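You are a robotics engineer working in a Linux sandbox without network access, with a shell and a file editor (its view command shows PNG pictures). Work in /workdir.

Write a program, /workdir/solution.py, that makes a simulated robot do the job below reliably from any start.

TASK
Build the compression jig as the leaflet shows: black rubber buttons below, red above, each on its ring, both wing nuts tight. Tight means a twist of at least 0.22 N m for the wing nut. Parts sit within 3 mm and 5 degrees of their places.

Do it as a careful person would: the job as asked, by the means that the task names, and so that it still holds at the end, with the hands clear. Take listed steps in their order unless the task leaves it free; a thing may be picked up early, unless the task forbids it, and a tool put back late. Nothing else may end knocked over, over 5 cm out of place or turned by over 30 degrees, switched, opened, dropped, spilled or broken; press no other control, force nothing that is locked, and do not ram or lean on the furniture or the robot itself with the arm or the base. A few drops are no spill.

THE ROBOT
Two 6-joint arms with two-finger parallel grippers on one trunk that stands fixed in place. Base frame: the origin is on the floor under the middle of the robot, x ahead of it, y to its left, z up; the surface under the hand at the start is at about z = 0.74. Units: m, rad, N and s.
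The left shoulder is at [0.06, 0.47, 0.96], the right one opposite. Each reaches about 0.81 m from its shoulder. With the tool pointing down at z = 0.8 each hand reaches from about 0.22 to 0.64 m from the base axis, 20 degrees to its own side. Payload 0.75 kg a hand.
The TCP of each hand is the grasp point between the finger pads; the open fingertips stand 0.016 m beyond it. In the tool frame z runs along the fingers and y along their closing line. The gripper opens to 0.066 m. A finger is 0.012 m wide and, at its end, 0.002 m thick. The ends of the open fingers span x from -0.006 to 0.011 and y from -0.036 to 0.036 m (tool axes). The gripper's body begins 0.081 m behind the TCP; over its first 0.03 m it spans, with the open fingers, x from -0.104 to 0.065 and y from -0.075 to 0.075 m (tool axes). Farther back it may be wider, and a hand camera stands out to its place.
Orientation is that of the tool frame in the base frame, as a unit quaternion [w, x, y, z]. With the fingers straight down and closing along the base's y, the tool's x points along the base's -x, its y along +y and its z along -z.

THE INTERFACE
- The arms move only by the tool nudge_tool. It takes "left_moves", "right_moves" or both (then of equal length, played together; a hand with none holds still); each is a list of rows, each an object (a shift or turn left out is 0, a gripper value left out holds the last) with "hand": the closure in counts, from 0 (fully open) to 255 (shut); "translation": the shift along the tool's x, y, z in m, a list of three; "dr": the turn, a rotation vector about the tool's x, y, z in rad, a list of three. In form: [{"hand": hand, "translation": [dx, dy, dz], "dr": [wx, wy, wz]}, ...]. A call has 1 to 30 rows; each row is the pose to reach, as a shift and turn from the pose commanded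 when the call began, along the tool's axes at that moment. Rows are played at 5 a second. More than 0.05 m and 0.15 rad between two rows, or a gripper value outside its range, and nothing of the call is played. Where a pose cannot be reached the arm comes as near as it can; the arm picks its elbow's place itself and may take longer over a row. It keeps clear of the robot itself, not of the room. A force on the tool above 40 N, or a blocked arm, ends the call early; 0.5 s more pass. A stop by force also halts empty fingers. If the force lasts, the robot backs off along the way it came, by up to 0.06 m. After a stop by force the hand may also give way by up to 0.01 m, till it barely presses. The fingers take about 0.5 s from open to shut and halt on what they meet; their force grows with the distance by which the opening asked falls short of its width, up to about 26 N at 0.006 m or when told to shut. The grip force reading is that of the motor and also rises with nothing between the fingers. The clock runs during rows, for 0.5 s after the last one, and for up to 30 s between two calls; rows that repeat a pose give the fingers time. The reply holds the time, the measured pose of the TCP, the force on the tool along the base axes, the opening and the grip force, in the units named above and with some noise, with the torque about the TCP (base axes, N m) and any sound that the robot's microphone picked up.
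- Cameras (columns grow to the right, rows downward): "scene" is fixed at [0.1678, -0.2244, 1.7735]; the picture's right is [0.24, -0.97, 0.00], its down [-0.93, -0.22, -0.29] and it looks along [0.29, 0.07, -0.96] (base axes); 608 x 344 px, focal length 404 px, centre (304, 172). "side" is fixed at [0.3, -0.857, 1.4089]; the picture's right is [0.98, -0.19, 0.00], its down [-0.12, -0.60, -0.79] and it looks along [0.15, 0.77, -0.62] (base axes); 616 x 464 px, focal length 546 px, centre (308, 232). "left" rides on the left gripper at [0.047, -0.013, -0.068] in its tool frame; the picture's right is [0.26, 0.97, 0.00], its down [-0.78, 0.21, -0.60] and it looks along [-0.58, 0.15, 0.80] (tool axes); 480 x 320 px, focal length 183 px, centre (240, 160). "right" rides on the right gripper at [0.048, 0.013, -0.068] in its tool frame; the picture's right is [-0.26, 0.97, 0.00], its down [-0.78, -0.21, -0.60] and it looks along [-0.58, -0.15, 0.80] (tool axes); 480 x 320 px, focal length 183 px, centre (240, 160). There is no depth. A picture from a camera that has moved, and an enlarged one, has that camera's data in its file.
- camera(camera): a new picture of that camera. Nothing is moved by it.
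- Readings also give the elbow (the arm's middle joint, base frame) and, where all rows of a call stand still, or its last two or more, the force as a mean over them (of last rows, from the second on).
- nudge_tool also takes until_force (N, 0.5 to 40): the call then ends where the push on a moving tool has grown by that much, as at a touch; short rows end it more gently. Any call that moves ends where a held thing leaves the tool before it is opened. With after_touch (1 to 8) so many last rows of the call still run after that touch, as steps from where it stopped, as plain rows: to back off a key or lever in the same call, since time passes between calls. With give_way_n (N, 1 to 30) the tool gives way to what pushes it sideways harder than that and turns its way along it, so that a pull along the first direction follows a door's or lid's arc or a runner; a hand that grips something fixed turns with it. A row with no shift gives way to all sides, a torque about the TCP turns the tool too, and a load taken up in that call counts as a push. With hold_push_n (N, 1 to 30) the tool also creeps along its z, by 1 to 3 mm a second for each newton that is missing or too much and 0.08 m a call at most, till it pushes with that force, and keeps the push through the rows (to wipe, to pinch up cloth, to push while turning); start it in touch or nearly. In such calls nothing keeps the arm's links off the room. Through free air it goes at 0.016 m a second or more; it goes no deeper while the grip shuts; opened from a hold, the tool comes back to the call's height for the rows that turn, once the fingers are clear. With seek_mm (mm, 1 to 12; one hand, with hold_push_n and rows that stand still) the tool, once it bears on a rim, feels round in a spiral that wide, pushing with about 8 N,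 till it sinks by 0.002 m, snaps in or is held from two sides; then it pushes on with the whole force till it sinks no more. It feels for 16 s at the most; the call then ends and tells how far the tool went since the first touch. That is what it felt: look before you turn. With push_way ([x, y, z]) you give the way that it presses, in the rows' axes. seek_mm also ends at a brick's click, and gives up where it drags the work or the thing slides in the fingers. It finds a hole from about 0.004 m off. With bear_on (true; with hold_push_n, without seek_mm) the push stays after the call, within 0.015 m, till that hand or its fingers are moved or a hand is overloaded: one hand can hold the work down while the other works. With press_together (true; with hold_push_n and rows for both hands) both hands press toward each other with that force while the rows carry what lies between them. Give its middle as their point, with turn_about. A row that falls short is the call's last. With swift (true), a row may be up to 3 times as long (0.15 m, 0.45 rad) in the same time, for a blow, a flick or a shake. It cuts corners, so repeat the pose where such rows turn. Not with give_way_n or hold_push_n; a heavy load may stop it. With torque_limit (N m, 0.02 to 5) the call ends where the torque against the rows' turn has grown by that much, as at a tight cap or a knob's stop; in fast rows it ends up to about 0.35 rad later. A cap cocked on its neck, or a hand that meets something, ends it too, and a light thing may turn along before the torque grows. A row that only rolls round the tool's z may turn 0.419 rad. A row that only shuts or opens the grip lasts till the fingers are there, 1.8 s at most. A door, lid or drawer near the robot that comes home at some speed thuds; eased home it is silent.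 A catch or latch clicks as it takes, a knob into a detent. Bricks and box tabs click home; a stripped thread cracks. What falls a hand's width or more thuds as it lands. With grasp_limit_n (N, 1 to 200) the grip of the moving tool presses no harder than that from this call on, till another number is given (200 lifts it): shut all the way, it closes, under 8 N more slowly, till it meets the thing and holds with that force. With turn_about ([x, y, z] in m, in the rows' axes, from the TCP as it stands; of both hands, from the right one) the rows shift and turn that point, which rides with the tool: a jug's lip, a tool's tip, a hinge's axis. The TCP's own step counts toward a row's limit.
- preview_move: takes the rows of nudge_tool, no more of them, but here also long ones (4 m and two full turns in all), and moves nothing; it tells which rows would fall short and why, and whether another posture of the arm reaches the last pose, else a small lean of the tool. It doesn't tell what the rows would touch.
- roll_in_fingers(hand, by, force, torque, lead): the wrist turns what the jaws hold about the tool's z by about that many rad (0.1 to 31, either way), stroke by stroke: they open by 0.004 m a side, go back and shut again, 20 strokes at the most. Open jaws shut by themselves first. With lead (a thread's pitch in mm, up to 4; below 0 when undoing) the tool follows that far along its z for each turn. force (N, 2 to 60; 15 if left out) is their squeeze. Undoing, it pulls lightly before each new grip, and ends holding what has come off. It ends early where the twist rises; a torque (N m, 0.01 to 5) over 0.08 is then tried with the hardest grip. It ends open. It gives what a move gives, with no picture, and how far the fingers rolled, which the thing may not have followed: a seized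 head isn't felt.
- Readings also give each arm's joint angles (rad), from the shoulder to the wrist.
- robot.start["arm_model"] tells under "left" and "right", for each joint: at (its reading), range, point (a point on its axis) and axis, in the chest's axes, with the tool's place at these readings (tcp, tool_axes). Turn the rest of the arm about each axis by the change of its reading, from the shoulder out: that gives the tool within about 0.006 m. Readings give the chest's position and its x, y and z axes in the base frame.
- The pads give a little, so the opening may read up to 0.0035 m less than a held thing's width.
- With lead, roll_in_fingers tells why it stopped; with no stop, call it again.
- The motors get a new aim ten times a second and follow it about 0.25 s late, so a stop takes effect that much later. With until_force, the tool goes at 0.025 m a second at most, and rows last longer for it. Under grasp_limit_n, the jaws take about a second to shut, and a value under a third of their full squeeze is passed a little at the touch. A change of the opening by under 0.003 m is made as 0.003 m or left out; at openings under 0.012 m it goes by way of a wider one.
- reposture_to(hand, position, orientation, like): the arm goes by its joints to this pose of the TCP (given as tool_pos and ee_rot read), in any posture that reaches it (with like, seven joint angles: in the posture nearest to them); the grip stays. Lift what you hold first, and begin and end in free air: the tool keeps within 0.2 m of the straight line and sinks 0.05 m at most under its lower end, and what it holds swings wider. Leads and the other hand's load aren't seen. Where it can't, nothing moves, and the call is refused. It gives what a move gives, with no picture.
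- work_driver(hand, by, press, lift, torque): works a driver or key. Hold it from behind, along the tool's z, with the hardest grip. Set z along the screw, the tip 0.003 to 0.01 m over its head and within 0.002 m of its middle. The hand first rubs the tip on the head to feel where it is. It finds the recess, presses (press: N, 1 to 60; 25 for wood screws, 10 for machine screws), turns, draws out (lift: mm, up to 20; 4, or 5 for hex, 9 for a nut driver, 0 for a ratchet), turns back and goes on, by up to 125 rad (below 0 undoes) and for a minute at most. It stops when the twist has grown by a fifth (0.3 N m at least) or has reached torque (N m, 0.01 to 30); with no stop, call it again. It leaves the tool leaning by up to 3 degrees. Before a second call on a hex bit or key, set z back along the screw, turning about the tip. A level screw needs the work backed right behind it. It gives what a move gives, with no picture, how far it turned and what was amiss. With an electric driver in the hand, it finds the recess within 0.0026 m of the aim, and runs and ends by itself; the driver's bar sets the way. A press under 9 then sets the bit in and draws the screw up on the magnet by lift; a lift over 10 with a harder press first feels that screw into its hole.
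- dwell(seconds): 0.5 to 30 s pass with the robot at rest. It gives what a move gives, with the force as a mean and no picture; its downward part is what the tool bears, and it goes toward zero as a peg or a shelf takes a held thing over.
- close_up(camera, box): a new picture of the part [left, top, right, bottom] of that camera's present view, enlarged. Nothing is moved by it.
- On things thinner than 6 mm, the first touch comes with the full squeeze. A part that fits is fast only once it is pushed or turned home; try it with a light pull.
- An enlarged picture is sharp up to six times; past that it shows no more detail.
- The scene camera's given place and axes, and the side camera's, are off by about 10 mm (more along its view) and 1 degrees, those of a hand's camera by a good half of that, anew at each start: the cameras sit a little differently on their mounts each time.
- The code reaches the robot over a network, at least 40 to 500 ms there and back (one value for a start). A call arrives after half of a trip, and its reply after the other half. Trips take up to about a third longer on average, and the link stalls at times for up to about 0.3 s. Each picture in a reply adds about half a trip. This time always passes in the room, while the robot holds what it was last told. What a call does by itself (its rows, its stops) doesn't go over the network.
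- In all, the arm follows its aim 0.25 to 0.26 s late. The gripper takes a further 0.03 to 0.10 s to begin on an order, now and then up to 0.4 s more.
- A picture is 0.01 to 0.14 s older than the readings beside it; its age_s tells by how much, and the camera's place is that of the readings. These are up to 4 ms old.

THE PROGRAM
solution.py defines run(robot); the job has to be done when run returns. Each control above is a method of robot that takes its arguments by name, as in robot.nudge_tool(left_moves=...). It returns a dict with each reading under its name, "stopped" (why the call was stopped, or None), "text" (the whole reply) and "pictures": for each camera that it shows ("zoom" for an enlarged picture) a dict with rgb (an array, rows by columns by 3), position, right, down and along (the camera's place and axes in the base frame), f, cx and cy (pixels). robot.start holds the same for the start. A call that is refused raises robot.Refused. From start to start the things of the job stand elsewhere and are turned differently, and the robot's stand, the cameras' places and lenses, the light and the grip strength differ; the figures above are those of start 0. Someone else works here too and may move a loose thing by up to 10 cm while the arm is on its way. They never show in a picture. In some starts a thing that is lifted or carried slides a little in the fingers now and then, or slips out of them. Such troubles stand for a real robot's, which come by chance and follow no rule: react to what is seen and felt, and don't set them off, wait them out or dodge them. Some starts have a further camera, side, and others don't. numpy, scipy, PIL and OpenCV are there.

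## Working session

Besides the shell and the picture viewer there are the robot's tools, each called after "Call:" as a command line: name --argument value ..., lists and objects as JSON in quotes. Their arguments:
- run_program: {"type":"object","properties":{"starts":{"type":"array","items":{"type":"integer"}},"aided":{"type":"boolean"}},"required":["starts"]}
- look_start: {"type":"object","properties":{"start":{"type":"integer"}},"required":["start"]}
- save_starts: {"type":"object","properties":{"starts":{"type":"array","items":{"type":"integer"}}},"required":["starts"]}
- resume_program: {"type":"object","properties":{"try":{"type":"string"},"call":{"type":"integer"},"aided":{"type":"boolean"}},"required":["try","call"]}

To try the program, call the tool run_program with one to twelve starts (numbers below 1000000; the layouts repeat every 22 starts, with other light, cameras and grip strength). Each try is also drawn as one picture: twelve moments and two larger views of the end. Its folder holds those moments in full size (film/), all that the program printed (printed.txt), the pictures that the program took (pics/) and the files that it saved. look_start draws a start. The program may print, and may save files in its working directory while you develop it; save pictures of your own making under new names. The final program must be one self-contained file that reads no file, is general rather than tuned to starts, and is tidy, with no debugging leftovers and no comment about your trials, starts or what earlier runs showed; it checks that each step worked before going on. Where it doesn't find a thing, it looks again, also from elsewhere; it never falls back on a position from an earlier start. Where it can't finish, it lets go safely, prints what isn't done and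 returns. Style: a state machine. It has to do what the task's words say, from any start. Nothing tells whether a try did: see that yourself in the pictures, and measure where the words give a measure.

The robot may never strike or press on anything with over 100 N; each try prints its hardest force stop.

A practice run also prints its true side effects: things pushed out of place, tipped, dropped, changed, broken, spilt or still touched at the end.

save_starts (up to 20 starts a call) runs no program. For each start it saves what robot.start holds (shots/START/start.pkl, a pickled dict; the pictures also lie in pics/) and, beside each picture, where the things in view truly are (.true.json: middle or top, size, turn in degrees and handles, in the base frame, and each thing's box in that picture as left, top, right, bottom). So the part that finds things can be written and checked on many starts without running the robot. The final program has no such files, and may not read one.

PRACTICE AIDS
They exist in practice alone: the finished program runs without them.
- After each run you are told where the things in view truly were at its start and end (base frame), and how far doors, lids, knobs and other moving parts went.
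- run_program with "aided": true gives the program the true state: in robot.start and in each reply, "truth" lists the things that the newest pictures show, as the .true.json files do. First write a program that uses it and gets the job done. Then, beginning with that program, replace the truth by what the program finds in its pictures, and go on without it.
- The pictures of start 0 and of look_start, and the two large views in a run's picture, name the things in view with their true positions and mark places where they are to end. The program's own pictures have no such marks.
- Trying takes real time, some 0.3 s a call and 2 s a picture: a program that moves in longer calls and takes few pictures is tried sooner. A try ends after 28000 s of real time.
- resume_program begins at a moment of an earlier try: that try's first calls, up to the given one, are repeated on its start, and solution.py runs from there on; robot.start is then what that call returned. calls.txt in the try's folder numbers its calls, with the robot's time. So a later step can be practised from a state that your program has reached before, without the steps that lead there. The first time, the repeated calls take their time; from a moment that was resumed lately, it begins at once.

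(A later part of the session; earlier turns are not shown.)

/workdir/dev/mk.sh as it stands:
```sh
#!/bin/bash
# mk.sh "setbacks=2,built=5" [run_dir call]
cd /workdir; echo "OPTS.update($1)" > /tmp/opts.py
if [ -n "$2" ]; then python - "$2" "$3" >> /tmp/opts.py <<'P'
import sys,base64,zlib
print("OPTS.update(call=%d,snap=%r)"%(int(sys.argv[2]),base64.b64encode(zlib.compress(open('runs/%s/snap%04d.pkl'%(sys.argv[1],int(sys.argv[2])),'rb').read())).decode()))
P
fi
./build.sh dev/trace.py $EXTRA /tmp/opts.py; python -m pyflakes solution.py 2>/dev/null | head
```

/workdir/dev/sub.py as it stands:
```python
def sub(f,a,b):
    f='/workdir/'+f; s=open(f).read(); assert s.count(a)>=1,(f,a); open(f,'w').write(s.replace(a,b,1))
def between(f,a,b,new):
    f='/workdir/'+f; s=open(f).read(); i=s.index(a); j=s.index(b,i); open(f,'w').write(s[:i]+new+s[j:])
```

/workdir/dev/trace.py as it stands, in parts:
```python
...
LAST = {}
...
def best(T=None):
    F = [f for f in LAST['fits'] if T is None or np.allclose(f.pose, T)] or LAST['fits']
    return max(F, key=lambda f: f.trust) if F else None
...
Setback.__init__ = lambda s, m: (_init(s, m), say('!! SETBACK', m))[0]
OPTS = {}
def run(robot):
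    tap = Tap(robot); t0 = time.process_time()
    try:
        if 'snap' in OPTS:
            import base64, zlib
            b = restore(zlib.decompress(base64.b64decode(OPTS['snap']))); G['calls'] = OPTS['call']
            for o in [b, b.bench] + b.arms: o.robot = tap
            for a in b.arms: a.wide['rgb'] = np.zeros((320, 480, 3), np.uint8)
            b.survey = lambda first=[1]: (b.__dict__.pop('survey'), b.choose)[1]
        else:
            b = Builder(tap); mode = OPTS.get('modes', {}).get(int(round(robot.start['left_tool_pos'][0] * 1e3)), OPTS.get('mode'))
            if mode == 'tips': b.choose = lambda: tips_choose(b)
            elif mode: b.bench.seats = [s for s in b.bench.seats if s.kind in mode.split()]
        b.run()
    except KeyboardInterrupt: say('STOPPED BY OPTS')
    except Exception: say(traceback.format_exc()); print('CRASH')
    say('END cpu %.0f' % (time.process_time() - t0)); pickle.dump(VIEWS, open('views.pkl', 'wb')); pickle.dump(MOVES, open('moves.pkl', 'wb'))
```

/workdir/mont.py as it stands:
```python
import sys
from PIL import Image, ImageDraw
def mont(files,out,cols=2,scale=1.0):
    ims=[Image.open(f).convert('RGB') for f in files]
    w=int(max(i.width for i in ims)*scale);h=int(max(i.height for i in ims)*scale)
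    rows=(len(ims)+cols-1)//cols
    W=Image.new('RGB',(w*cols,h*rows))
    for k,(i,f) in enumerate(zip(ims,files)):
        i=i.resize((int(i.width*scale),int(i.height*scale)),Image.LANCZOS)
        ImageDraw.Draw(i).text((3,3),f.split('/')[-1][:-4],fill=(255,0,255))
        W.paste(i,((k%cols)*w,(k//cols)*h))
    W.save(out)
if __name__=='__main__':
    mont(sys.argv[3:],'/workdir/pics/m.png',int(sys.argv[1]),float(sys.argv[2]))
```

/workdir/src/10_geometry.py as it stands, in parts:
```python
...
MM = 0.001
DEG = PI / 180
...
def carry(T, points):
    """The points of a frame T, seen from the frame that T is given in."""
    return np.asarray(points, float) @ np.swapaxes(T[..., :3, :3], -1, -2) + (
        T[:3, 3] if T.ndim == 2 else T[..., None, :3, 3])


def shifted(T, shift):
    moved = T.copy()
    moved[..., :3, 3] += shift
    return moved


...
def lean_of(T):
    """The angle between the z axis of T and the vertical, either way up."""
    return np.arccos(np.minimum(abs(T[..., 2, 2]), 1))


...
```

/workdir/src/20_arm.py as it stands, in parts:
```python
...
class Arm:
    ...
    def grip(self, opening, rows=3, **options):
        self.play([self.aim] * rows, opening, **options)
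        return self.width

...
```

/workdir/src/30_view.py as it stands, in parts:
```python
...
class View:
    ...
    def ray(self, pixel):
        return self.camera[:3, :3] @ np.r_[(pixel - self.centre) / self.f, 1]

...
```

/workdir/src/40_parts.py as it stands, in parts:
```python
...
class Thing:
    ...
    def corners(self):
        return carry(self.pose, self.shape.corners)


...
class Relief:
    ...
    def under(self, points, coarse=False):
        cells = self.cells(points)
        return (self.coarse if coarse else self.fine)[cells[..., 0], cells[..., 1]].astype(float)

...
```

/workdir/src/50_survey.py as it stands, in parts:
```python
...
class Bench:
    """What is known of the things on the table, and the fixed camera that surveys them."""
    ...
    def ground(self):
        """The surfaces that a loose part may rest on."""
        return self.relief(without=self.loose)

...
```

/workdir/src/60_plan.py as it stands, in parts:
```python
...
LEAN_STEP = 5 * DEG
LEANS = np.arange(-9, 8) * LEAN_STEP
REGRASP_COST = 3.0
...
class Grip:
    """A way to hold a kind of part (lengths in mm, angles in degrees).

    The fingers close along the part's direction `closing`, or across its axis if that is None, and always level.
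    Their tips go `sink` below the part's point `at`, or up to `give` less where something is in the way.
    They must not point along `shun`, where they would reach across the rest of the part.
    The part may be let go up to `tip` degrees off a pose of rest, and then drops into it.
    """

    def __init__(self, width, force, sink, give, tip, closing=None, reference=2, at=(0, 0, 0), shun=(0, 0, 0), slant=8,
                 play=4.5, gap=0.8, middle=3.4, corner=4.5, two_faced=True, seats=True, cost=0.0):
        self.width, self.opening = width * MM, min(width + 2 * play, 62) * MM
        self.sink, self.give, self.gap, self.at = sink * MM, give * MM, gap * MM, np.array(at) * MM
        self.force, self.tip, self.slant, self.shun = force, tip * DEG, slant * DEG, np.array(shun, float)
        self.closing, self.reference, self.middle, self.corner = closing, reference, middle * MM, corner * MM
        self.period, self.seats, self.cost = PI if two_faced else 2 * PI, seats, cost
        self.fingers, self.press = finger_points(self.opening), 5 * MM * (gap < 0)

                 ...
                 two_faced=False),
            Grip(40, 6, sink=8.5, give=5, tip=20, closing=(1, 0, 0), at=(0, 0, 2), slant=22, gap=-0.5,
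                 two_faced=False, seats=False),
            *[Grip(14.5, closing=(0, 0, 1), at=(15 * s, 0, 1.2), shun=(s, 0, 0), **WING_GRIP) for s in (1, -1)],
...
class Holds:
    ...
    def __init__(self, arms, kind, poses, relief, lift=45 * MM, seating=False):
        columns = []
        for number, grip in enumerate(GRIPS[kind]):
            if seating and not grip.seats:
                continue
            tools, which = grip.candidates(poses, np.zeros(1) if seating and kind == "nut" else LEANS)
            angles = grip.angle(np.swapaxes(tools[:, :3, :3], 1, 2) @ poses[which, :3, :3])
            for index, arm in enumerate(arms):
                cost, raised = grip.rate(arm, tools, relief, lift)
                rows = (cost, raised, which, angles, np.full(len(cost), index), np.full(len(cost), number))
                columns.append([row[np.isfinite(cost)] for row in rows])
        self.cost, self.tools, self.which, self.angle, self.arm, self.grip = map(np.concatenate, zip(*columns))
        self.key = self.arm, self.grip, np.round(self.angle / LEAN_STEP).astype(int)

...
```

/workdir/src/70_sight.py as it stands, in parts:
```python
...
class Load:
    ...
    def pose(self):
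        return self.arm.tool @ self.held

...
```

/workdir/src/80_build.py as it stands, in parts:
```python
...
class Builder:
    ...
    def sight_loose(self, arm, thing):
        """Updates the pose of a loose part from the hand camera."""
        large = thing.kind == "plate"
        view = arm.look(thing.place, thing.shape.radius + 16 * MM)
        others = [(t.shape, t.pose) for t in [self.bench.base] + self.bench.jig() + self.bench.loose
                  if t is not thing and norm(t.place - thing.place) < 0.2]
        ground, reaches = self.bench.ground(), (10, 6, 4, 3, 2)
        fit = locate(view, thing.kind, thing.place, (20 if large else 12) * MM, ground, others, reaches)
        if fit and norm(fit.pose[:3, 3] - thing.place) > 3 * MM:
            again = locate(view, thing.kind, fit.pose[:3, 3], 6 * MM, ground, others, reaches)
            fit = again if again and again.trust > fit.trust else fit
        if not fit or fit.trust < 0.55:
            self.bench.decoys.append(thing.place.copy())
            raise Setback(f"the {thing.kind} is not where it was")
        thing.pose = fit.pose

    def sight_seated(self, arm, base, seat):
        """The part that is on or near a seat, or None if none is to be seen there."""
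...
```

View /workdir/pics/m.png

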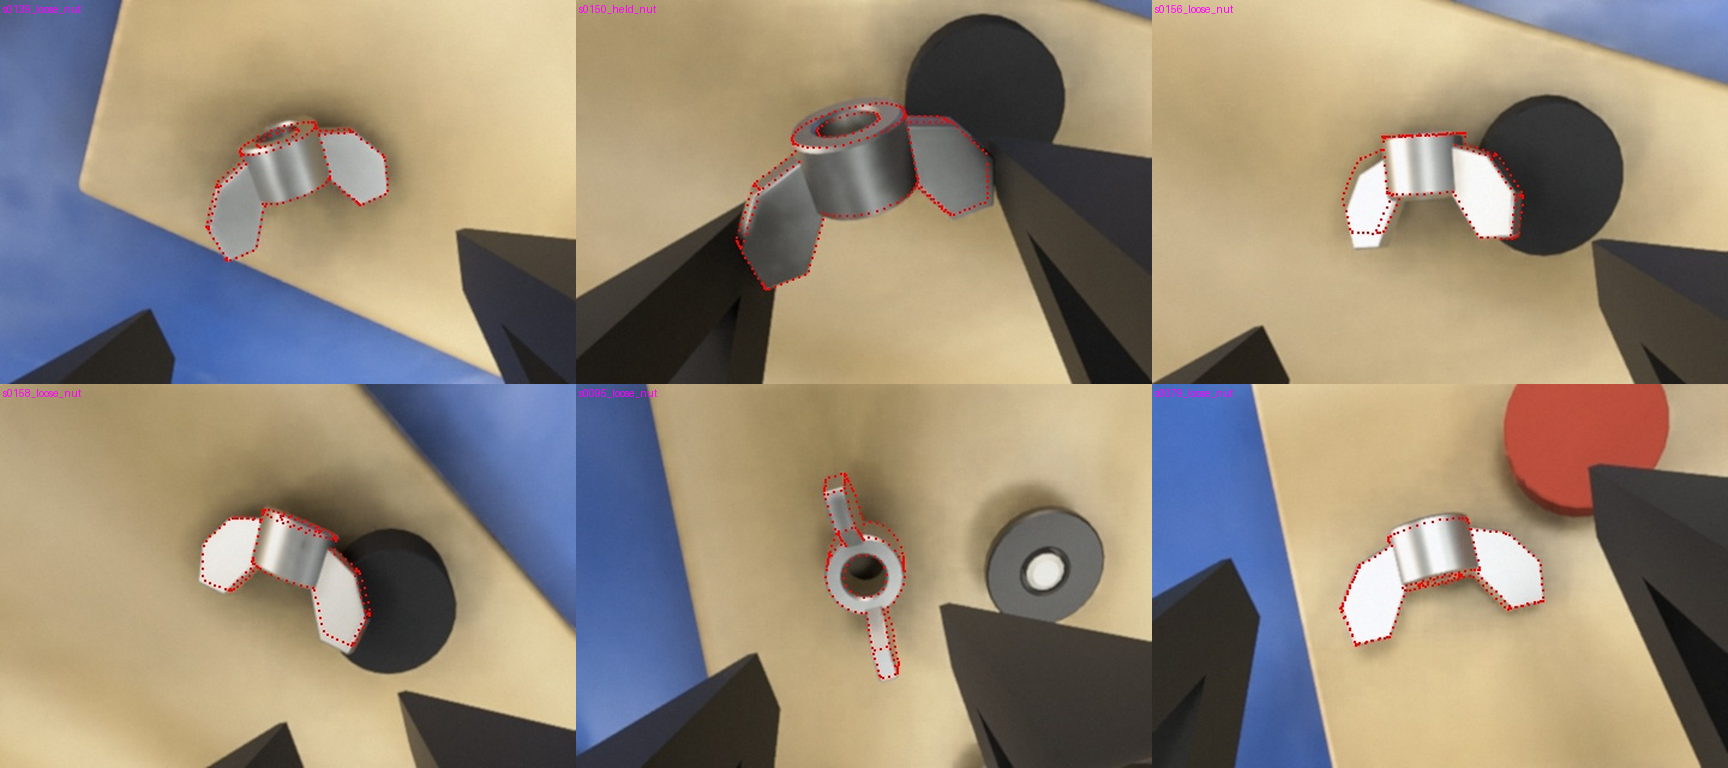

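```bash
cd /workdir; python - <<'E'
import sys; sys.path.insert(0,'dev')
from sub import *
f='src/60_plan.py'
sub(f,"LEANS = np.arange(-9, 8) * LEAN_STEP","LEANS = np.arange(-11, 8) * LEAN_STEP")
sub(f,"""    The part may be let go up to `tip` degrees off a pose of rest, and then drops into it.
""","""    The part may be let go up to `tip` degrees off a pose of rest, and then drops into it.
    While it lies on its side, the hand should lean by no more than about `steep` degrees.
""")
sub(f,"two_faced=True, seats=True, cost=0.0):","steep=90, two_faced=True, seats=True, cost=0.0):")
sub(f,"self.force, self.tip, self.slant, self.shun = force, tip * DEG, slant * DEG, np.array(shun, float)",
      "self.force, self.shun = force, np.array(shun, float)\n        self.tip, self.slant, self.steep = tip * DEG, slant * DEG, steep * DEG")
sub(f,"5 * MM * (gap < 0)","3 * MM * (gap < 0)")
sub(f,"""Grip(40, 6, sink=8.5, give=5, tip=20, closing=(1, 0, 0), at=(0, 0, 2), slant=22, gap=-0.5,
                 two_faced""","""Grip(40, 10, sink=8.5, give=5, tip=35, closing=(1, 0, 0), at=(0, 0, 2.5), slant=22, gap=-0.5, steep=12,
                 two_faced""")
sub(f,"""                rows = (cost, raised,""","""                cost += (lean_of(tools) * np.sin(lean_of(poses[which])) / grip.steep) ** 2
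                rows = (cost, raised,""")
f='src/80_build.py'
sub(f,"""        thing.pose = fit.pose

""","""        corners, ray = carry(fit.pose, thing.shape.corners), fit.pose[:3, 3] - view.eye
        sunk = np.clip(np.quantile(ground.under(corners) - corners[:, 2], 0.9) - MM, 0, 4 * MM)
        thing.pose = shifted(fit.pose, sunk * ray / ray[2] * (thing.kind == "nut"))

""")
f='dev/trace.py'
sub(f,"""            elif mode: b.bench.seats = [s for s in b.bench.seats if s.kind in mode.split()]""",
"""            elif mode: b.bench.only = mode.split()""")
sub(f,"OPTS = {}","""OPTS = {}
_open = Bench.open_seats
Bench.open_seats = lambda s: [x for x in _open(s) if x.kind in getattr(s, 'only', [x.kind])]
Bench.missing = lambda s, kind: sum(x.kind == kind for x in _open(s))""")
sub(f,"F = [f for f in LAST['fits'] if T is None or np.allclose(f.pose, T)]","F = [f for f in LAST['fits'] if T is None or np.allclose(f.pose[:3, :3], T[:3, :3])]")
E
dev/mk.sh "setbacks=5,mode='nut'"; timeout 300 python dev/mock.py 0 2>&1 | tail -5; dev/mk.sh "setbacks=5,mode='nut'"
```

```text
2298 solution.py
the jig is built and both wing nuts are tight
0 13s cpu, 999s sim, 424 calls re:R0+0 ~ DRAG DRAG DRAG sp:L0+0 sp:R0-10 bl:R0+0 bl:R0+0 bl:R0-15 pl:L0-10 sp:L0+0 sp:L0-20 re:R0+0 re:R0+0 re:R0+35 ~ re:R0+0 pl:L0+25 wa:R0+0 wa:R0+0 nu:R1+10 ~ nu:R0+0 nu:R1+10 ~ nu:R0+0 SCREW SCREW
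2298 solution.py
```

Call:
run_program --starts '[0,1,4,5,8,9]' --aided true

```text
start 0: the program ran to its end; ended at 407 s after 234 calls; force stops 0; side effects: jig board is still touched; jig nut1 is still touched; picture: runs/023_start0/film.png
truly, at the start (base frame, m): compression jig base middle [0.527, -0.017, 0.79], turned 8.0 degrees; brass spacer middle [0.393, 0.028, 0.757], turned -55.0 degrees; brass spacer middle [0.378, 0.099, 0.757], turned 107.0 degrees; black rubber button middle [0.375, -0.142, 0.758], turned 116.0 degrees; black rubber button middle [0.471, -0.302, 0.758], turned 59.0 degrees; black rubber button middle [0.655, -0.447, 0.754], turned 48.0 degrees; pressure plate middle [0.515, 0.14, 0.766], turned -90.0 degrees; brass spacer middle [0.378, 0.174, 0.757], turned -151.0 degrees; brass spacer middle [0.448, 0.183, 0.757], turned -54.0 degrees; red rubber button middle [0.396, -0.089, 0.758], turned 52.0 degrees; red rubber button middle [0.548, -0.435, 0.758], turned -60.0 degrees; red rubber button middle [0.498, -0.456, 0.754], turned -180.0 degrees; pressure plate middle [0.6, 0.14, 0.766], turned -90.0 degrees; thick washer middle [0.58, -0.25, 0.762], turned -90.0 degrees; thick washer middle [0.58, -0.31, 0.762], turned -90.0 degrees; wing nut middle [0.633, -0.271, 0.76], turned -115.0 degrees
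truly, at the end (base frame, m): compression jig base middle [0.375, -0.044, 0.79], turned 9.0 degrees; brass spacer middle [0.393, 0.028, 0.757], turned -55.0 degrees; brass spacer middle [0.378, 0.099, 0.757], turned 107.0 degrees; black rubber button middle [0.375, -0.142, 0.758], turned 116.0 degrees; black rubber button middle [0.471, -0.302, 0.758], turned 59.0 degrees; black rubber button middle [0.655, -0.447, 0.754], turned 48.0 degrees; pressure plate middle [0.515, 0.14, 0.766], turned -90.0 degrees; brass spacer middle [0.378, 0.174, 0.757], turned -151.0 degrees; brass spacer middle [0.448, 0.183, 0.757], turned -54.0 degrees; red rubber button middle [0.435, -0.244, 0.758], turned 52.0 degrees; red rubber button middle [0.548, -0.435, 0.758], turned -60.0 degrees; red rubber button middle [0.498, -0.456, 0.754], turned -180.0 degrees; pressure plate middle [0.6, 0.14, 0.766], turned -90.0 degrees; thick washer middle [0.58, -0.25, 0.762], turned -90.0 degrees; thick washer middle [0.58, -0.31, 0.762], turned -90.0 degrees; wing nut middle [0.306, -0.054, 0.827], turned -97.0 degrees
setback in fetch: the right arm was stopped: stopped in row 4 (right hand): the held thing left the tool; the commanded pose is now the measured one
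setback in fetch: the fingers have missed the nut
setback in fetch: no way is found to pick up the nut
setback in fetch: no way is found to pick up the nut
setback in fetch: no way is found to pick up the nut
setback in fetch: the fingers have missed the nut

start 1: the program ran to its end; ended at 619 s after 377 calls; force stops 0; side effects: none; picture: runs/023_start1/film.png
truly, at the start (base frame, m): compression jig base middle [0.515, -0.09, 0.79], turned -90.0 degrees; brass spacer middle [0.601, 0.024, 0.757], turned 104.0 degrees; brass spacer middle [0.429, 0.096, 0.757], turned -104.0 degrees; black rubber button middle [0.445, -0.137, 0.758], turned 55.0 degrees; black rubber button middle [0.365, -0.215, 0.758], turned -131.0 degrees; black rubber button middle [0.428, -0.447, 0.754], turned -48.0 degrees; pressure plate middle [0.515, 0.14, 0.766], turned -90.0 degrees; brass spacer middle [0.412, 0.159, 0.757], turned -52.0 degrees; brass spacer middle [0.398, 0.225, 0.757], turned 171.0 degrees; red rubber button middle [0.477, -0.234, 0.758], turned 25.0 degrees; red rubber button middle [0.345, -0.353, 0.758], turned 97.0 degrees; red rubber button middle [0.625, -0.383, 0.758], turned -93.0 degrees; pressure plate middle [0.6, 0.14, 0.766], turned -90.0 degrees; thick washer middle [0.58, -0.25, 0.762], turned -90.0 degrees; thick washer middle [0.58, -0.31, 0.762], turned -90.0 degrees; wing nut middle [0.624, -0.23, 0.76], turned -80.0 degrees
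truly, at the end (base frame, m): compression jig base middle [0.415, -0.053, 0.79], turned -54.0 degrees; brass spacer middle [0.601, 0.024, 0.757], turned 104.0 degrees; brass spacer middle [0.429, 0.096, 0.757], turned -104.0 degrees; black rubber button middle [0.366, -0.11, 0.758], turned 55.0 degrees; black rubber button middle [0.365, -0.215, 0.758], turned -131.0 degrees; black rubber button middle [0.428, -0.448, 0.754], turned -48.0 degrees; pressure plate middle [0.515, 0.14, 0.766], turned -90.0 degrees; brass spacer middle [0.412, 0.159, 0.757], turned -52.0 degrees; brass spacer middle [0.398, 0.225, 0.757], turned 171.0 degrees; red rubber button middle [0.477, -0.234, 0.758], turned 25.0 degrees; red rubber button middle [0.345, -0.353, 0.758], turned 97.0 degrees; red rubber button middle [0.625, -0.383, 0.758], turned -93.0 degrees; pressure plate middle [0.6, 0.14, 0.766], turned -90.0 degrees; thick washer middle [0.58, -0.25, 0.762], turned -90.0 degrees; thick washer middle [0.58, -0.31, 0.762], turned -90.0 degrees; wing nut middle [0.457, -0.109, 0.826], turned 6.0 degrees
setback in set_down: the right arm was stopped: stopped in row 6 (right hand): the held thing left the tool; the commanded pose is now the measured one
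setback in fetch: the fingers have missed the nut
setback in fetch: the fingers have missed the nut
setback in set_down: the right arm was stopped: stopped in row 12 (right hand): the held thing left the tool; the commanded pose is now the measured one
setback in set_down: the nut does not come to lie as it should
setback in fetch: the right arm was stopped: stopped in row 7 (right hand): the held thing left the tool; the commanded pose is now the measured one

start 4: the program ran to its end; ended at 422 s after 253 calls; force stops 0; side effects: jig board is still touched; jig nut0 is still touched; picture: runs/023_start4/film.png
truly, at the start (base frame, m): compression jig base middle [0.558, -0.015, 0.79], turned -174.0 degrees; brass spacer middle [0.364, 0.124, 0.757], turned -93.0 degrees; brass spacer middle [0.397, 0.24, 0.757], turned -95.0 degrees; black rubber button middle [0.429, 0.035, 0.758], turned -85.0 degrees; black rubber button middle [0.475, -0.339, 0.758], turned 12.0 degrees; black rubber button middle [0.634, -0.196, 0.758], turned -130.0 degrees; pressure plate middle [0.515, 0.24, 0.766], turned -90.0 degrees; brass spacer middle [0.45, 0.211, 0.757], turned 71.0 degrees; brass spacer middle [0.451, 0.346, 0.757], turned -24.0 degrees; red rubber button middle [0.392, -0.125, 0.758], turned 24.0 degrees; red rubber button middle [0.359, -0.066, 0.758], turned -179.0 degrees; red rubber button middle [0.552, -0.302, 0.758], turned -90.0 degrees; pressure plate middle [0.6, 0.24, 0.766], turned -90.0 degrees; thick washer middle [0.58, -0.15, 0.762], turned -90.0 degrees; thick washer middle [0.58, -0.21, 0.762], turned -90.0 degrees; wing nut middle [0.534, -0.172, 0.76], turned -44.0 degrees
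truly, at the end (base frame, m): compression jig base middle [0.374, -0.046, 0.79], turned 175.0 degrees; brass spacer middle [0.364, 0.124, 0.757], turned -93.0 degrees; brass spacer middle [0.397, 0.24, 0.757], turned -95.0 degrees; black rubber button middle [0.429, 0.035, 0.758], turned -85.0 degrees; black rubber button middle [0.475, -0.339, 0.758], turned 12.0 degrees; black rubber button middle [0.634, -0.196, 0.758], turned -130.0 degrees; pressure plate middle [0.515, 0.24, 0.766], turned -90.0 degrees; brass spacer middle [0.45, 0.211, 0.757], turned 71.0 degrees; brass spacer middle [0.451, 0.346, 0.757], turned -24.0 degrees; red rubber button middle [0.392, -0.125, 0.758], turned 24.0 degrees; red rubber button middle [0.468, -0.258, 0.758], turned -180.0 degrees; red rubber button middle [0.552, -0.302, 0.758], turned -90.0 degrees; pressure plate middle [0.6, 0.24, 0.766], turned -90.0 degrees; thick washer middle [0.581, -0.149, 0.762], turned -87.0 degrees; thick washer middle [0.58, -0.21, 0.762], turned -90.0 degrees; wing nut middle [0.389, -0.163, 0.761], turned 82.0 degrees
setback in fetch: the fingers have missed the nut
setback in fetch: the fingers have missed the nut
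setback in set_down: the left arm was stopped: stopped in row 5 (left hand): the held thing left the tool; the commanded pose is now the measured one
setback in fetch: the fingers have missed the nut
setback in fetch: the fingers have missed the nut
setback in fetch: the fingers have missed the nut

start 5: the program ran to its end; ended at 667 s after 318 calls; force stops 0; side effects: jig base on the floor; jig red0 on the floor; picture: runs/023_start5/film.png
truly, at the start (base frame, m): compression jig base middle [0.453, -0.033, 0.79], turned 1.0 degrees; brass spacer middle [0.343, 0.097, 0.757], turned -71.0 degrees; brass spacer middle [0.432, 0.251, 0.757], turned -111.0 degrees; black rubber button middle [0.479, -0.179, 0.758], turned -113.0 degrees; black rubber button middle [0.624, -0.068, 0.758], turned -144.0 degrees; black rubber button middle [0.356, -0.243, 0.758], turned -164.0 degrees; pressure plate middle [0.515, 0.14, 0.766], turned -90.0 degrees; brass spacer middle [0.436, 0.108, 0.757], turned -23.0 degrees; brass spacer middle [0.391, 0.243, 0.757], turned 17.0 degrees; red rubber button middle [0.382, -0.17, 0.758], turned -105.0 degrees; red rubber button middle [0.548, -0.449, 0.753], turned -72.0 degrees; red rubber button middle [0.368, -0.376, 0.758], turned 100.0 degrees; pressure plate middle [0.6, 0.14, 0.766], turned -90.0 degrees; thick washer middle [0.58, -0.25, 0.762], turned -90.0 degrees; thick washer middle [0.58, -0.31, 0.762], turned -90.0 degrees; wing nut middle [0.515, -0.114, 0.76], turned 82.0 degrees
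truly, at the end (base frame, m): compression jig base middle [0.197, -0.221, 0.067], turned -9.0 degrees; brass spacer middle [0.348, 0.096, 0.757], turned -70.0 degrees; brass spacer middle [0.437, 0.251, 0.757], turned -110.0 degrees; black rubber button middle [0.486, -0.179, 0.758], turned -113.0 degrees; black rubber button middle [0.631, -0.068, 0.758], turned -144.0 degrees; black rubber button middle [0.363, -0.243, 0.758], turned -163.0 degrees; pressure plate middle [0.519, 0.14, 0.766], turned -90.0 degrees; brass spacer middle [0.442, 0.108, 0.757], turned -23.0 degrees; brass spacer middle [0.396, 0.243, 0.757], turned 18.0 degrees; red rubber button middle [0.111, -0.266, 0.006], turned -90.0 degrees; red rubber button middle [0.552, -0.449, 0.753], turned -86.0 degrees; red rubber button middle [0.376, -0.376, 0.758], turned 100.0 degrees; pressure plate middle [0.604, 0.14, 0.766], turned -90.0 degrees; thick washer middle [0.589, -0.249, 0.762], turned -90.0 degrees; thick washer middle [0.588, -0.31, 0.762], turned -90.0 degrees; wing nut middle [0.271, -0.241, 0.083], turned -169.0 degrees
setback in set_down: the right arm was stopped: stopped in row 6 (right hand): the held thing left the tool; the commanded pose is now the measured one
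setback in fetch: the fingers have missed the nut
setback in screw: the nut is not to be seen on its stud
setback in survey: the base is not to be seen
setback in survey: the base is not to be seen
setback in survey: the base is not to be seen

start 8: the program ran to its end; ended at 1048 s after 545 calls; force stops 0; side effects: jig red0 on the floor; picture: runs/023_start8/film.png
truly, at the start (base frame, m): compression jig base middle [0.36, -0.242, 0.79], turned 100.0 degrees; brass spacer middle [0.357, 0.076, 0.757], turned 52.0 degrees; brass spacer middle [0.388, 0.243, 0.757], turned -10.0 degrees; black rubber button middle [0.446, -0.221, 0.758], turned -139.0 degrees; black rubber button middle [0.662, -0.159, 0.754], turned 13.0 degrees; black rubber button middle [0.445, -0.448, 0.754], turned 172.0 degrees; pressure plate middle [0.515, 0.14, 0.766], turned -90.0 degrees; brass spacer middle [0.444, 0.239, 0.757], turned 42.0 degrees; brass spacer middle [0.353, 0.151, 0.757], turned 8.0 degrees; red rubber button middle [0.394, -0.085, 0.758], turned -34.0 degrees; red rubber button middle [0.409, -0.376, 0.758], turned 36.0 degrees; red rubber button middle [0.539, -0.087, 0.758], turned 93.0 degrees; pressure plate middle [0.6, 0.14, 0.766], turned -90.0 degrees; thick washer middle [0.58, -0.25, 0.762], turned -90.0 degrees; thick washer middle [0.58, -0.31, 0.762], turned -90.0 degrees; wing nut middle [0.568, -0.147, 0.76], turned 127.0 degrees
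truly, at the end (base frame, m): compression jig base middle [0.377, -0.237, 0.79], turned -127.0 degrees; brass spacer middle [0.357, 0.076, 0.757], turned 52.0 degrees; brass spacer middle [0.388, 0.243, 0.757], turned -10.0 degrees; black rubber button middle [0.294, -0.313, 0.746], turned -141.0 degrees; black rubber button middle [0.663, -0.159, 0.754], turned 15.0 degrees; black rubber button middle [0.445, -0.449, 0.753], turned 171.0 degrees; pressure plate middle [0.515, 0.14, 0.766], turned -90.0 degrees; brass spacer middle [0.444, 0.239, 0.757], turned 42.0 degrees; brass spacer middle [0.353, 0.151, 0.757], turned 8.0 degrees; red rubber button middle [0.011, -0.282, 0.006], turned 178.0 degrees; red rubber button middle [0.409, -0.376, 0.758], turned 36.0 degrees; red rubber button middle [0.595, -0.228, 0.758], turned -129.0 degrees; pressure plate middle [0.6, 0.14, 0.766], turned -90.0 degrees; thick washer middle [0.581, -0.25, 0.762], turned -127.0 degrees; thick washer middle [0.58, -0.31, 0.762], turned -90.0 degrees; wing nut middle [0.419, -0.181, 0.819], turned -13.0 degrees
setback in fetch: the right arm was stopped: stopped in row 4 (right hand): the held thing left the tool; the commanded pose is now the measured one
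setback in set_down: the right arm was stopped: stopped in row 8 (right hand): the held thing left the tool; the commanded pose is now the measured one
setback in fetch: the right arm was stopped: stopped in row 4 (right hand): the held thing left the tool; the commanded pose is now the measured one
setback in screw: the nut is not to be seen on its stud
setback in screw: the base is not where it was
the jig is built and both wing nuts are tight

start 9: the program ran to its end; ended at 554 s after 319 calls; force stops 0; side effects: none; picture: runs/023_start9/film.png
truly, at the start (base frame, m): compression jig base middle [0.555, -0.154, 0.79], turned 178.0 degrees; brass spacer middle [0.663, 0.153, 0.751], turned -92.0 degrees; brass spacer middle [0.409, 0.118, 0.757], turned -7.0 degrees; black rubber button middle [0.493, -0.244, 0.758], turned -21.0 degrees; black rubber button middle [0.608, -0.052, 0.758], turned -124.0 degrees; black rubber button middle [0.613, -0.433, 0.758], turned 175.0 degrees; pressure plate middle [0.515, 0.14, 0.766], turned -90.0 degrees; brass spacer middle [0.365, 0.218, 0.757], turned 112.0 degrees; brass spacer middle [0.437, 0.25, 0.757], turned -90.0 degrees; red rubber button middle [0.381, -0.116, 0.758], turned -119.0 degrees; red rubber button middle [0.516, -0.319, 0.758], turned 26.0 degrees; red rubber button middle [0.635, -0.337, 0.758], turned -56.0 degrees; pressure plate middle [0.6, 0.14, 0.766], turned -90.0 degrees; thick washer middle [0.58, -0.25, 0.762], turned -90.0 degrees; thick washer middle [0.58, -0.31, 0.762], turned -90.0 degrees; wing nut middle [0.359, -0.196, 0.76], turned 19.0 degrees
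truly, at the end (base frame, m): compression jig base middle [0.312, -0.002, 0.786], turned -14.0 degrees; brass spacer middle [0.663, 0.153, 0.751], turned -92.0 degrees; brass spacer middle [0.409, 0.118, 0.757], turned -7.0 degrees; black rubber button middle [0.493, -0.244, 0.758], turned -21.0 degrees; black rubber button middle [0.608, -0.052, 0.758], turned -124.0 degrees; black rubber button middle [0.613, -0.433, 0.758], turned 175.0 degrees; pressure plate middle [0.515, 0.14, 0.766], turned -90.0 degrees; brass spacer middle [0.365, 0.218, 0.757], turned 113.0 degrees; brass spacer middle [0.437, 0.25, 0.757], turned -90.0 degrees; red rubber button middle [0.7, -0.074, 0.206], turned 4.0 degrees; red rubber button middle [0.516, -0.319, 0.758], turned 26.0 degrees; red rubber button middle [0.635, -0.337, 0.758], turned -56.0 degrees; pressure plate middle [0.6, 0.14, 0.766], turned -90.0 degrees; thick washer middle [0.58, -0.25, 0.762], turned -90.0 degrees; thick washer middle [0.58, -0.31, 0.762], turned -90.0 degrees; wing nut middle [0.237, 0.015, 0.803], turned -146.0 degrees
setback in fetch: the fingers have missed the nut
setback in fetch: the fingers have missed the nut
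setback in screw: the nut is not to be seen on its stud
setback in screw: the base is not where it was
setback in screw: the base is not where it was
setback in screw: the base is not where it was
```

```bash
cd /workdir; for s in 0 1 4 5 8 9; do echo == $s; grep -A4 "take nut" runs/023_start$s/trace.txt | grep -v "settled\|^--\|RECOVER\|SURVEY\|SET_DOWN\|SEAT" | cut -c1-130 | sed 's/stopped in row.*//' ; done | cut -c5- | head -150
```

```text
 #83    take nut right grip 1 lean5 q [ 0.4  1.1  0.8 -0.1  1.2 -2.3]
 #91    shut w38.2 miss [ 2.5 -0.   0.6]
 #92   STOP nudge_tool 
 #92 !! SETBACK the right arm was stopped: 
 #105    take nut right grip 1 lean-10 q [ 0.3  1.   0.9 -0.1  1.1  0.4]
 #113    shut w37.4 miss [ 2.2 -1.6 -4.5]
 #115    held nut trust0.88 H[4.3 0.2 3.7] pitch-12 w37.4 err[-8.5 -4.   0.1] tilt2/1
 #124    take nut right grip 0 lean0 q [ 0.7  0.8  1.2 -0.   1.1 -0.9]
 #129    shut w15.1 miss [0.9 0.6 0.8]
 #131    held nut trust0.86 H[1.6 0.1 7.7] pitch-0 w15.1 err[-6.9 -1.3  0.4] tilt1/1
 #148    take nut right grip 1 lean5 q [0.5 0.8 1.4 0.1 0.9 2.3]
 #153   STOP nudge_tool 
 #156    shut w10.7 miss [ 0.8  0.4 -0.2]
 #156 !! SETBACK the fingers have missed the nut
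 #229    take nut right grip 1 lean5 q [0.5 0.7 1.5 0.  0.9 2.9]
 #234    shut w11.2 miss [-1.   1.3 -0.3]
 #234 !! SETBACK the fingers have missed the nut

 #92    take nut right grip 1 lean10 q [ 0.4  1.   0.9 -0.   1.1 -2.9]
 #97    shut w37.4 miss [1.9 0.6 0.3]
 #99    held nut trust0.82 H[4.9 0.6 7.6] pitch-76 w37.4 err[ 0.8 -2.4  0.1] tilt86/90
 #116    take nut right grip 0 lean0 q [0.6 0.6 1.6 0.  0.9 1.5]
 #121    shut w15.1 miss [1.2 1.  0.2]
 #123    held nut trust0.80 H[1.8 0.1 6.6] pitch-0 w15.1 err[ 1.9 -1.3  0.9] tilt2/1
 #139    take nut right grip 3 lean-20 q [ 0.6  1.1  0.8 -0.1  0.9  0.2]
 #144    shut w0.0 miss [-0.2  1.   1.6]
 #144 !! SETBACK the fingers have missed the nut
 #156    take nut right grip 5 lean-20 q [ 0.6  1.2  0.6  0.1  1.  -0.2]
 #161    shut w10.7 miss [ 0.3 -1.  -0.8]
 #163    held nut trust0.86 H[-7.  -9.7 17.8] pitch-29 w10.7 notruth
 #172    take nut right grip 1 lean10 q [0.5 0.4 2.1 0.2 0.5 2.5]
 #177   STOP nudge_tool 
 #180    shut w0.0 miss [ 0.8  0.5 -0.1]
 #180 !! SETBACK the fingers have missed the nut
 #193    take nut right grip 5 lean15 q [0.6 0.8 1.5 0.  1.2 0.1]
 #198    shut w10.4 miss [-0.  -0.7  0.4]
 #200    held nut trust0.80 H[15.4 10.6 12.9] pitch10 w10.4 notruth
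 #209    take nut right grip 1 lean5 q [ 0.6  0.5  1.9 -0.   0.8 -0.4]
 #215    shut w37.7 miss [-0.5  0.2  1. ]
 #217    held nut trust0.78 H[ 6.2 -0.1  8. ] pitch-84 w37.7 notruth
 #231    take nut right grip 1 lean5 q [0.1 0.6 1.8 0.1 0.7 1.7]
 #236    shut w38.9 miss [ 1.4 -0.4  0.6]
 #238    held nut trust0.88 H[5.6 0.2 9. ] pitch-117 w38.9 notruth
 #247    take nut right grip 1 lean5 q [0.1 0.8 1.4 0.  1.1 0.1]
 #252    shut w39.1 miss [2.4 1.  0.1]
 #254    held nut trust0.87 H[7.6 0.2 8.7] pitch-118 w39.1 notruth
 #263    take nut right grip 1 lean5 q [0.1 0.8 1.4 0.  1.1 0.1]
 #269    shut w39.1 miss [0.8 0.4 0.4]
 #271    held nut trust0.90 H[5.5 0.2 8.6] pitch-117 w39.1 notruth
 #280    take nut right grip 1 lean5 q [0.1 0.8 1.4 0.  1.1 0.1]
 #285    shut w39.1 miss [ 0.8 -0.2  0.5]
 #287    held nut trust0.90 H[3.9 0.2 8.5] pitch-118 w39.1 notruth
 #296    take nut right grip 1 lean5 q [0.1 0.8 1.4 0.  1.1 0.1]
 #301    shut w39.1 miss [1.5 0.9 0.3]
 #303    held nut trust0.91 H[6.  0.2 9. ] pitch-115 w39.1 notruth
 #312    take nut right grip 1 lean5 q [0.1 0.8 1.4 0.  1.1 0.1]
 #317    shut w39.1 miss [2.3 1.3 0.2]
 #319    held nut trust0.89 H[7.3 0.2 8.7] pitch-118 w39.1 notruth
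 #338    take nut right grip 1 lean5 q [0.1 0.8 1.4 0.  1.1 0.1]
 #344    shut w38.9 miss [1.  1.4 0.2]
 #346    held nut trust0.87 H[6.6 0.2 8.9] pitch-118 w38.9 notruth
 #355    take nut right grip 1 lean5 q [0.1 0.9 1.1 0.  1.2 0.1]
 #360    shut w39.1 miss [ 0.5 -0.   0.1]
 #362    held nut trust0.90 H[5.8 0.2 8.7] pitch-118 w39.1 notruth
 #371    take nut right grip 1 lean5 q [0.1 0.9 1.1 0.  1.2 0.1]
 #376    shut w39.1 miss [ 0.9 -0.9  0. ]
 #377   STOP nudge_tool 
 #377 !! SETBACK the right arm was stopped: 

 #96    take nut right grip 1 lean10 q [0.5 0.8 1.2 0.1 0.9 2.8]
 #99   STOP nudge_tool 
 #102    shut w10.2 miss [1.4 2.4 0. ]
 #102 !! SETBACK the fingers have missed the nut
 #115    take nut right grip 1 lean10 q [0.5 0.9 1.1 0.2 1.  2.2]
 #123    shut w10.7 miss [ 0.6  0.5 -0.6]
 #123 !! SETBACK the fingers have missed the nut
 #135    take nut left grip 1 lean-30 q [ 0.5  1.1  0.8  0.1  0.7 -0.3]
 #140    shut w38.2 miss [3.8 0.7 0.5]
 #142    held nut trust0.91 H[3.6 0.1 9.1] pitch61 w38.2 notruth
 #159    take nut left grip 0 lean0 q [ 0.7  0.5  1.8 -0.   0.8 -0.8]
 #165    shut w15.2 miss [ 0.2  0.  -0.7]
 #167    held nut trust0.86 H[2.6 0.2 5. ] pitch-1 w15.2 notruth
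 #183    take nut right grip 5 lean0 q [ 0.6  1.1  0.8 -0.   1.3 -0.7]
 #191    shut w10.9 miss [ 0.8 -0.5 -0.1]
 #193    held nut trust0.76 H[-7.5 -9.3  5.8] pitch6 w10.9 err[4.7 3.4 1. ] tilt86/81
 #202    take nut right grip 1 lean10 q [0.7 0.5 2.  0.1 0.5 2.6]
 #206   STOP nudge_tool 
 #209    shut w12.2 miss [ 3.   0.7 -0. ]
 #209 !! SETBACK the fingers have missed the nut
 #222    take nut right grip 1 lean5 q [0.7 0.6 1.8 0.1 0.7 1.8]
 #228   STOP nudge_tool 
 #232    shut w11.2 miss [2.6 2.  1.3]
 #232 !! SETBACK the fingers have missed the nut
 #245    take nut right grip 1 lean5 q [0.7 0.6 1.6 0.1 0.9 1.2]
 #250   STOP nudge_tool 
 #253    shut w9.1 miss [1.7 0.4 0.8]
 #253 !! SETBACK the fingers have missed the nut

 #62    take nut right grip 1 lean5 q [ 0.2  1.1  0.7 -0.1  1.4 -0.6]
 #68    shut w38.4 miss [ 1.   2.7 -2. ]
 #70    held nut trust0.75 H[8.1 0.2 8.5] pitch-83 w38.4 notruth
 #87    take nut right grip 0 lean0 q [0.1 0.7 1.5 0.  0.9 1.1]
 #93    shut w15.2 miss [0.1 0.4 0.2]
 #95    held nut trust0.82 H[1.5 0.3 8.1] pitch-2 w15.2 notruth
 #124    take nut right grip 1 lean0 q [0.7 1.1 0.8 0.  1.3 0.8]
 #130    shut w32.8 miss [ 1.2  2.1 -0.4]
 #130 !! SETBACK the fingers have missed the nut
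 #142    take nut right grip 1 lean0 q [0.7 1.1 0.8 0.  1.3 0.6]
 #149    shut w37.6 miss [ 0.1 -0.8 -0.3]
 #151    held nut trust0.77 H[ 6.6 -0.1  6.8] pitch-89 w37.6 err[-7.2 -0.4 -0.3] tilt89/89
 #160    take nut right grip 0 lean0 q [ 0.1  0.5  1.8 -0.   0.8 -0.1]
 #165    shut w15.4 miss [ 0.2  0.2 -0.4]
 #167    held nut trust0.87 H[0.3 0.2 7.8] pitch-0 w15.4 err[-6.  -0.3 -1.2] tilt1/0

 #84    take nut right grip 1 lean-5 q [ 0.6  1.1  0.7  0.   1.3 -0.1]
 #90    shut w37.5 miss [-0.7  2.4 -0.2]
 #92    held nut trust0.79 H[ 7.3 -0.2  7.1] pitch-93 w37.5 err[-2.7  4.2 -0.7] tilt88/90
 #101    take nut right grip 1 lean5 q [ 0.5  0.9  1.2 -0.   1.2 -0. ]
 #106    shut w38.1 miss [1.4 0.7 2.5]
 #107   STOP nudge_tool 
 #107 !! SETBACK the right arm was stopped: 
 #120    take nut right grip 1 lean5 q [ 0.5  0.9  1.2 -0.   1.2 -0.2]
 #126    shut w37.5 miss [-0.1  0.4  0.1]
 #128    held nut trust0.77 H[ 6.1 -0.1  7.9] pitch-82 w37.5 err[-0.6  4.7 -0.9] tilt86/90
 #145    take nut right grip 0 lean0 q [0.2 1.  0.9 0.  1.2 1.2]
 #155    shut w14.9 miss [1.4 0.1 1. ]
 #157    held nut trust0.83 H[ 2.1 -0.   8.5] pitch-1 w14.9 err[-0.1  5.1 -0.6] tilt2/0
 #175    take nut right grip 1 lean-20 q [ 0.7  1.1  0.7  0.1  1.  -0.3]
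 #182    shut w38.1 miss [1.6 1.8 2.2]
 #183   STOP nudge_tool 
 #183 !! SETBACK the right arm was stopped: 
 #196    take nut right grip 1 lean20 q [0.7 1.1 0.8 0.1 0.9 2.9]
 #203    shut w37.2 miss [-0.5 -0.4 -2.3]
 #205    held nut trust0.77 H[5.3 1.2 6.5] pitch-70 w37.2 notruth
 #214    take nut right grip 0 lean0 q [ 0.2  0.8  1.2 -0.   1.1 -0.1]
 #220    shut w15.2 miss [1.4 0.5 0.7]
 #222    held nut trust0.88 H[2.8 0.  7.4] pitch-2 w15.2 notruth

 #76    take nut right grip 1 lean5 q [0.5 0.5 2.  0.1 0.7 0.4]
 #81   STOP nudge_tool 
 #85    shut w1.7 miss [ 1.  -0.7  0.3]
 #85 !! SETBACK the fingers have missed the nut
 #98    take nut right grip 0 lean0 q [ 0.5  0.4  2.2 -0.   0.6 -2.6]
 #104    shut w15.1 miss [ 0.4 -0.3 -0.8]
 #106    held nut trust0.86 H[1.3 0.1 7.1] pitch-1 w15.1 notruth
 #125    take nut right grip 1 lean5 q [0.7 0.5 1.9 0.1 0.7 1.8]
 #129   STOP nudge_tool 
 #131    shut w0.0 miss [1.6 1.  0.6]
 #131 !! SETBACK the fingers have missed the nut
```

```bash
cd /workdir; python mont.py 6 0.6 runs/023_start{0,4,1}/s*shut_nut*
```

```text
(no output)
```

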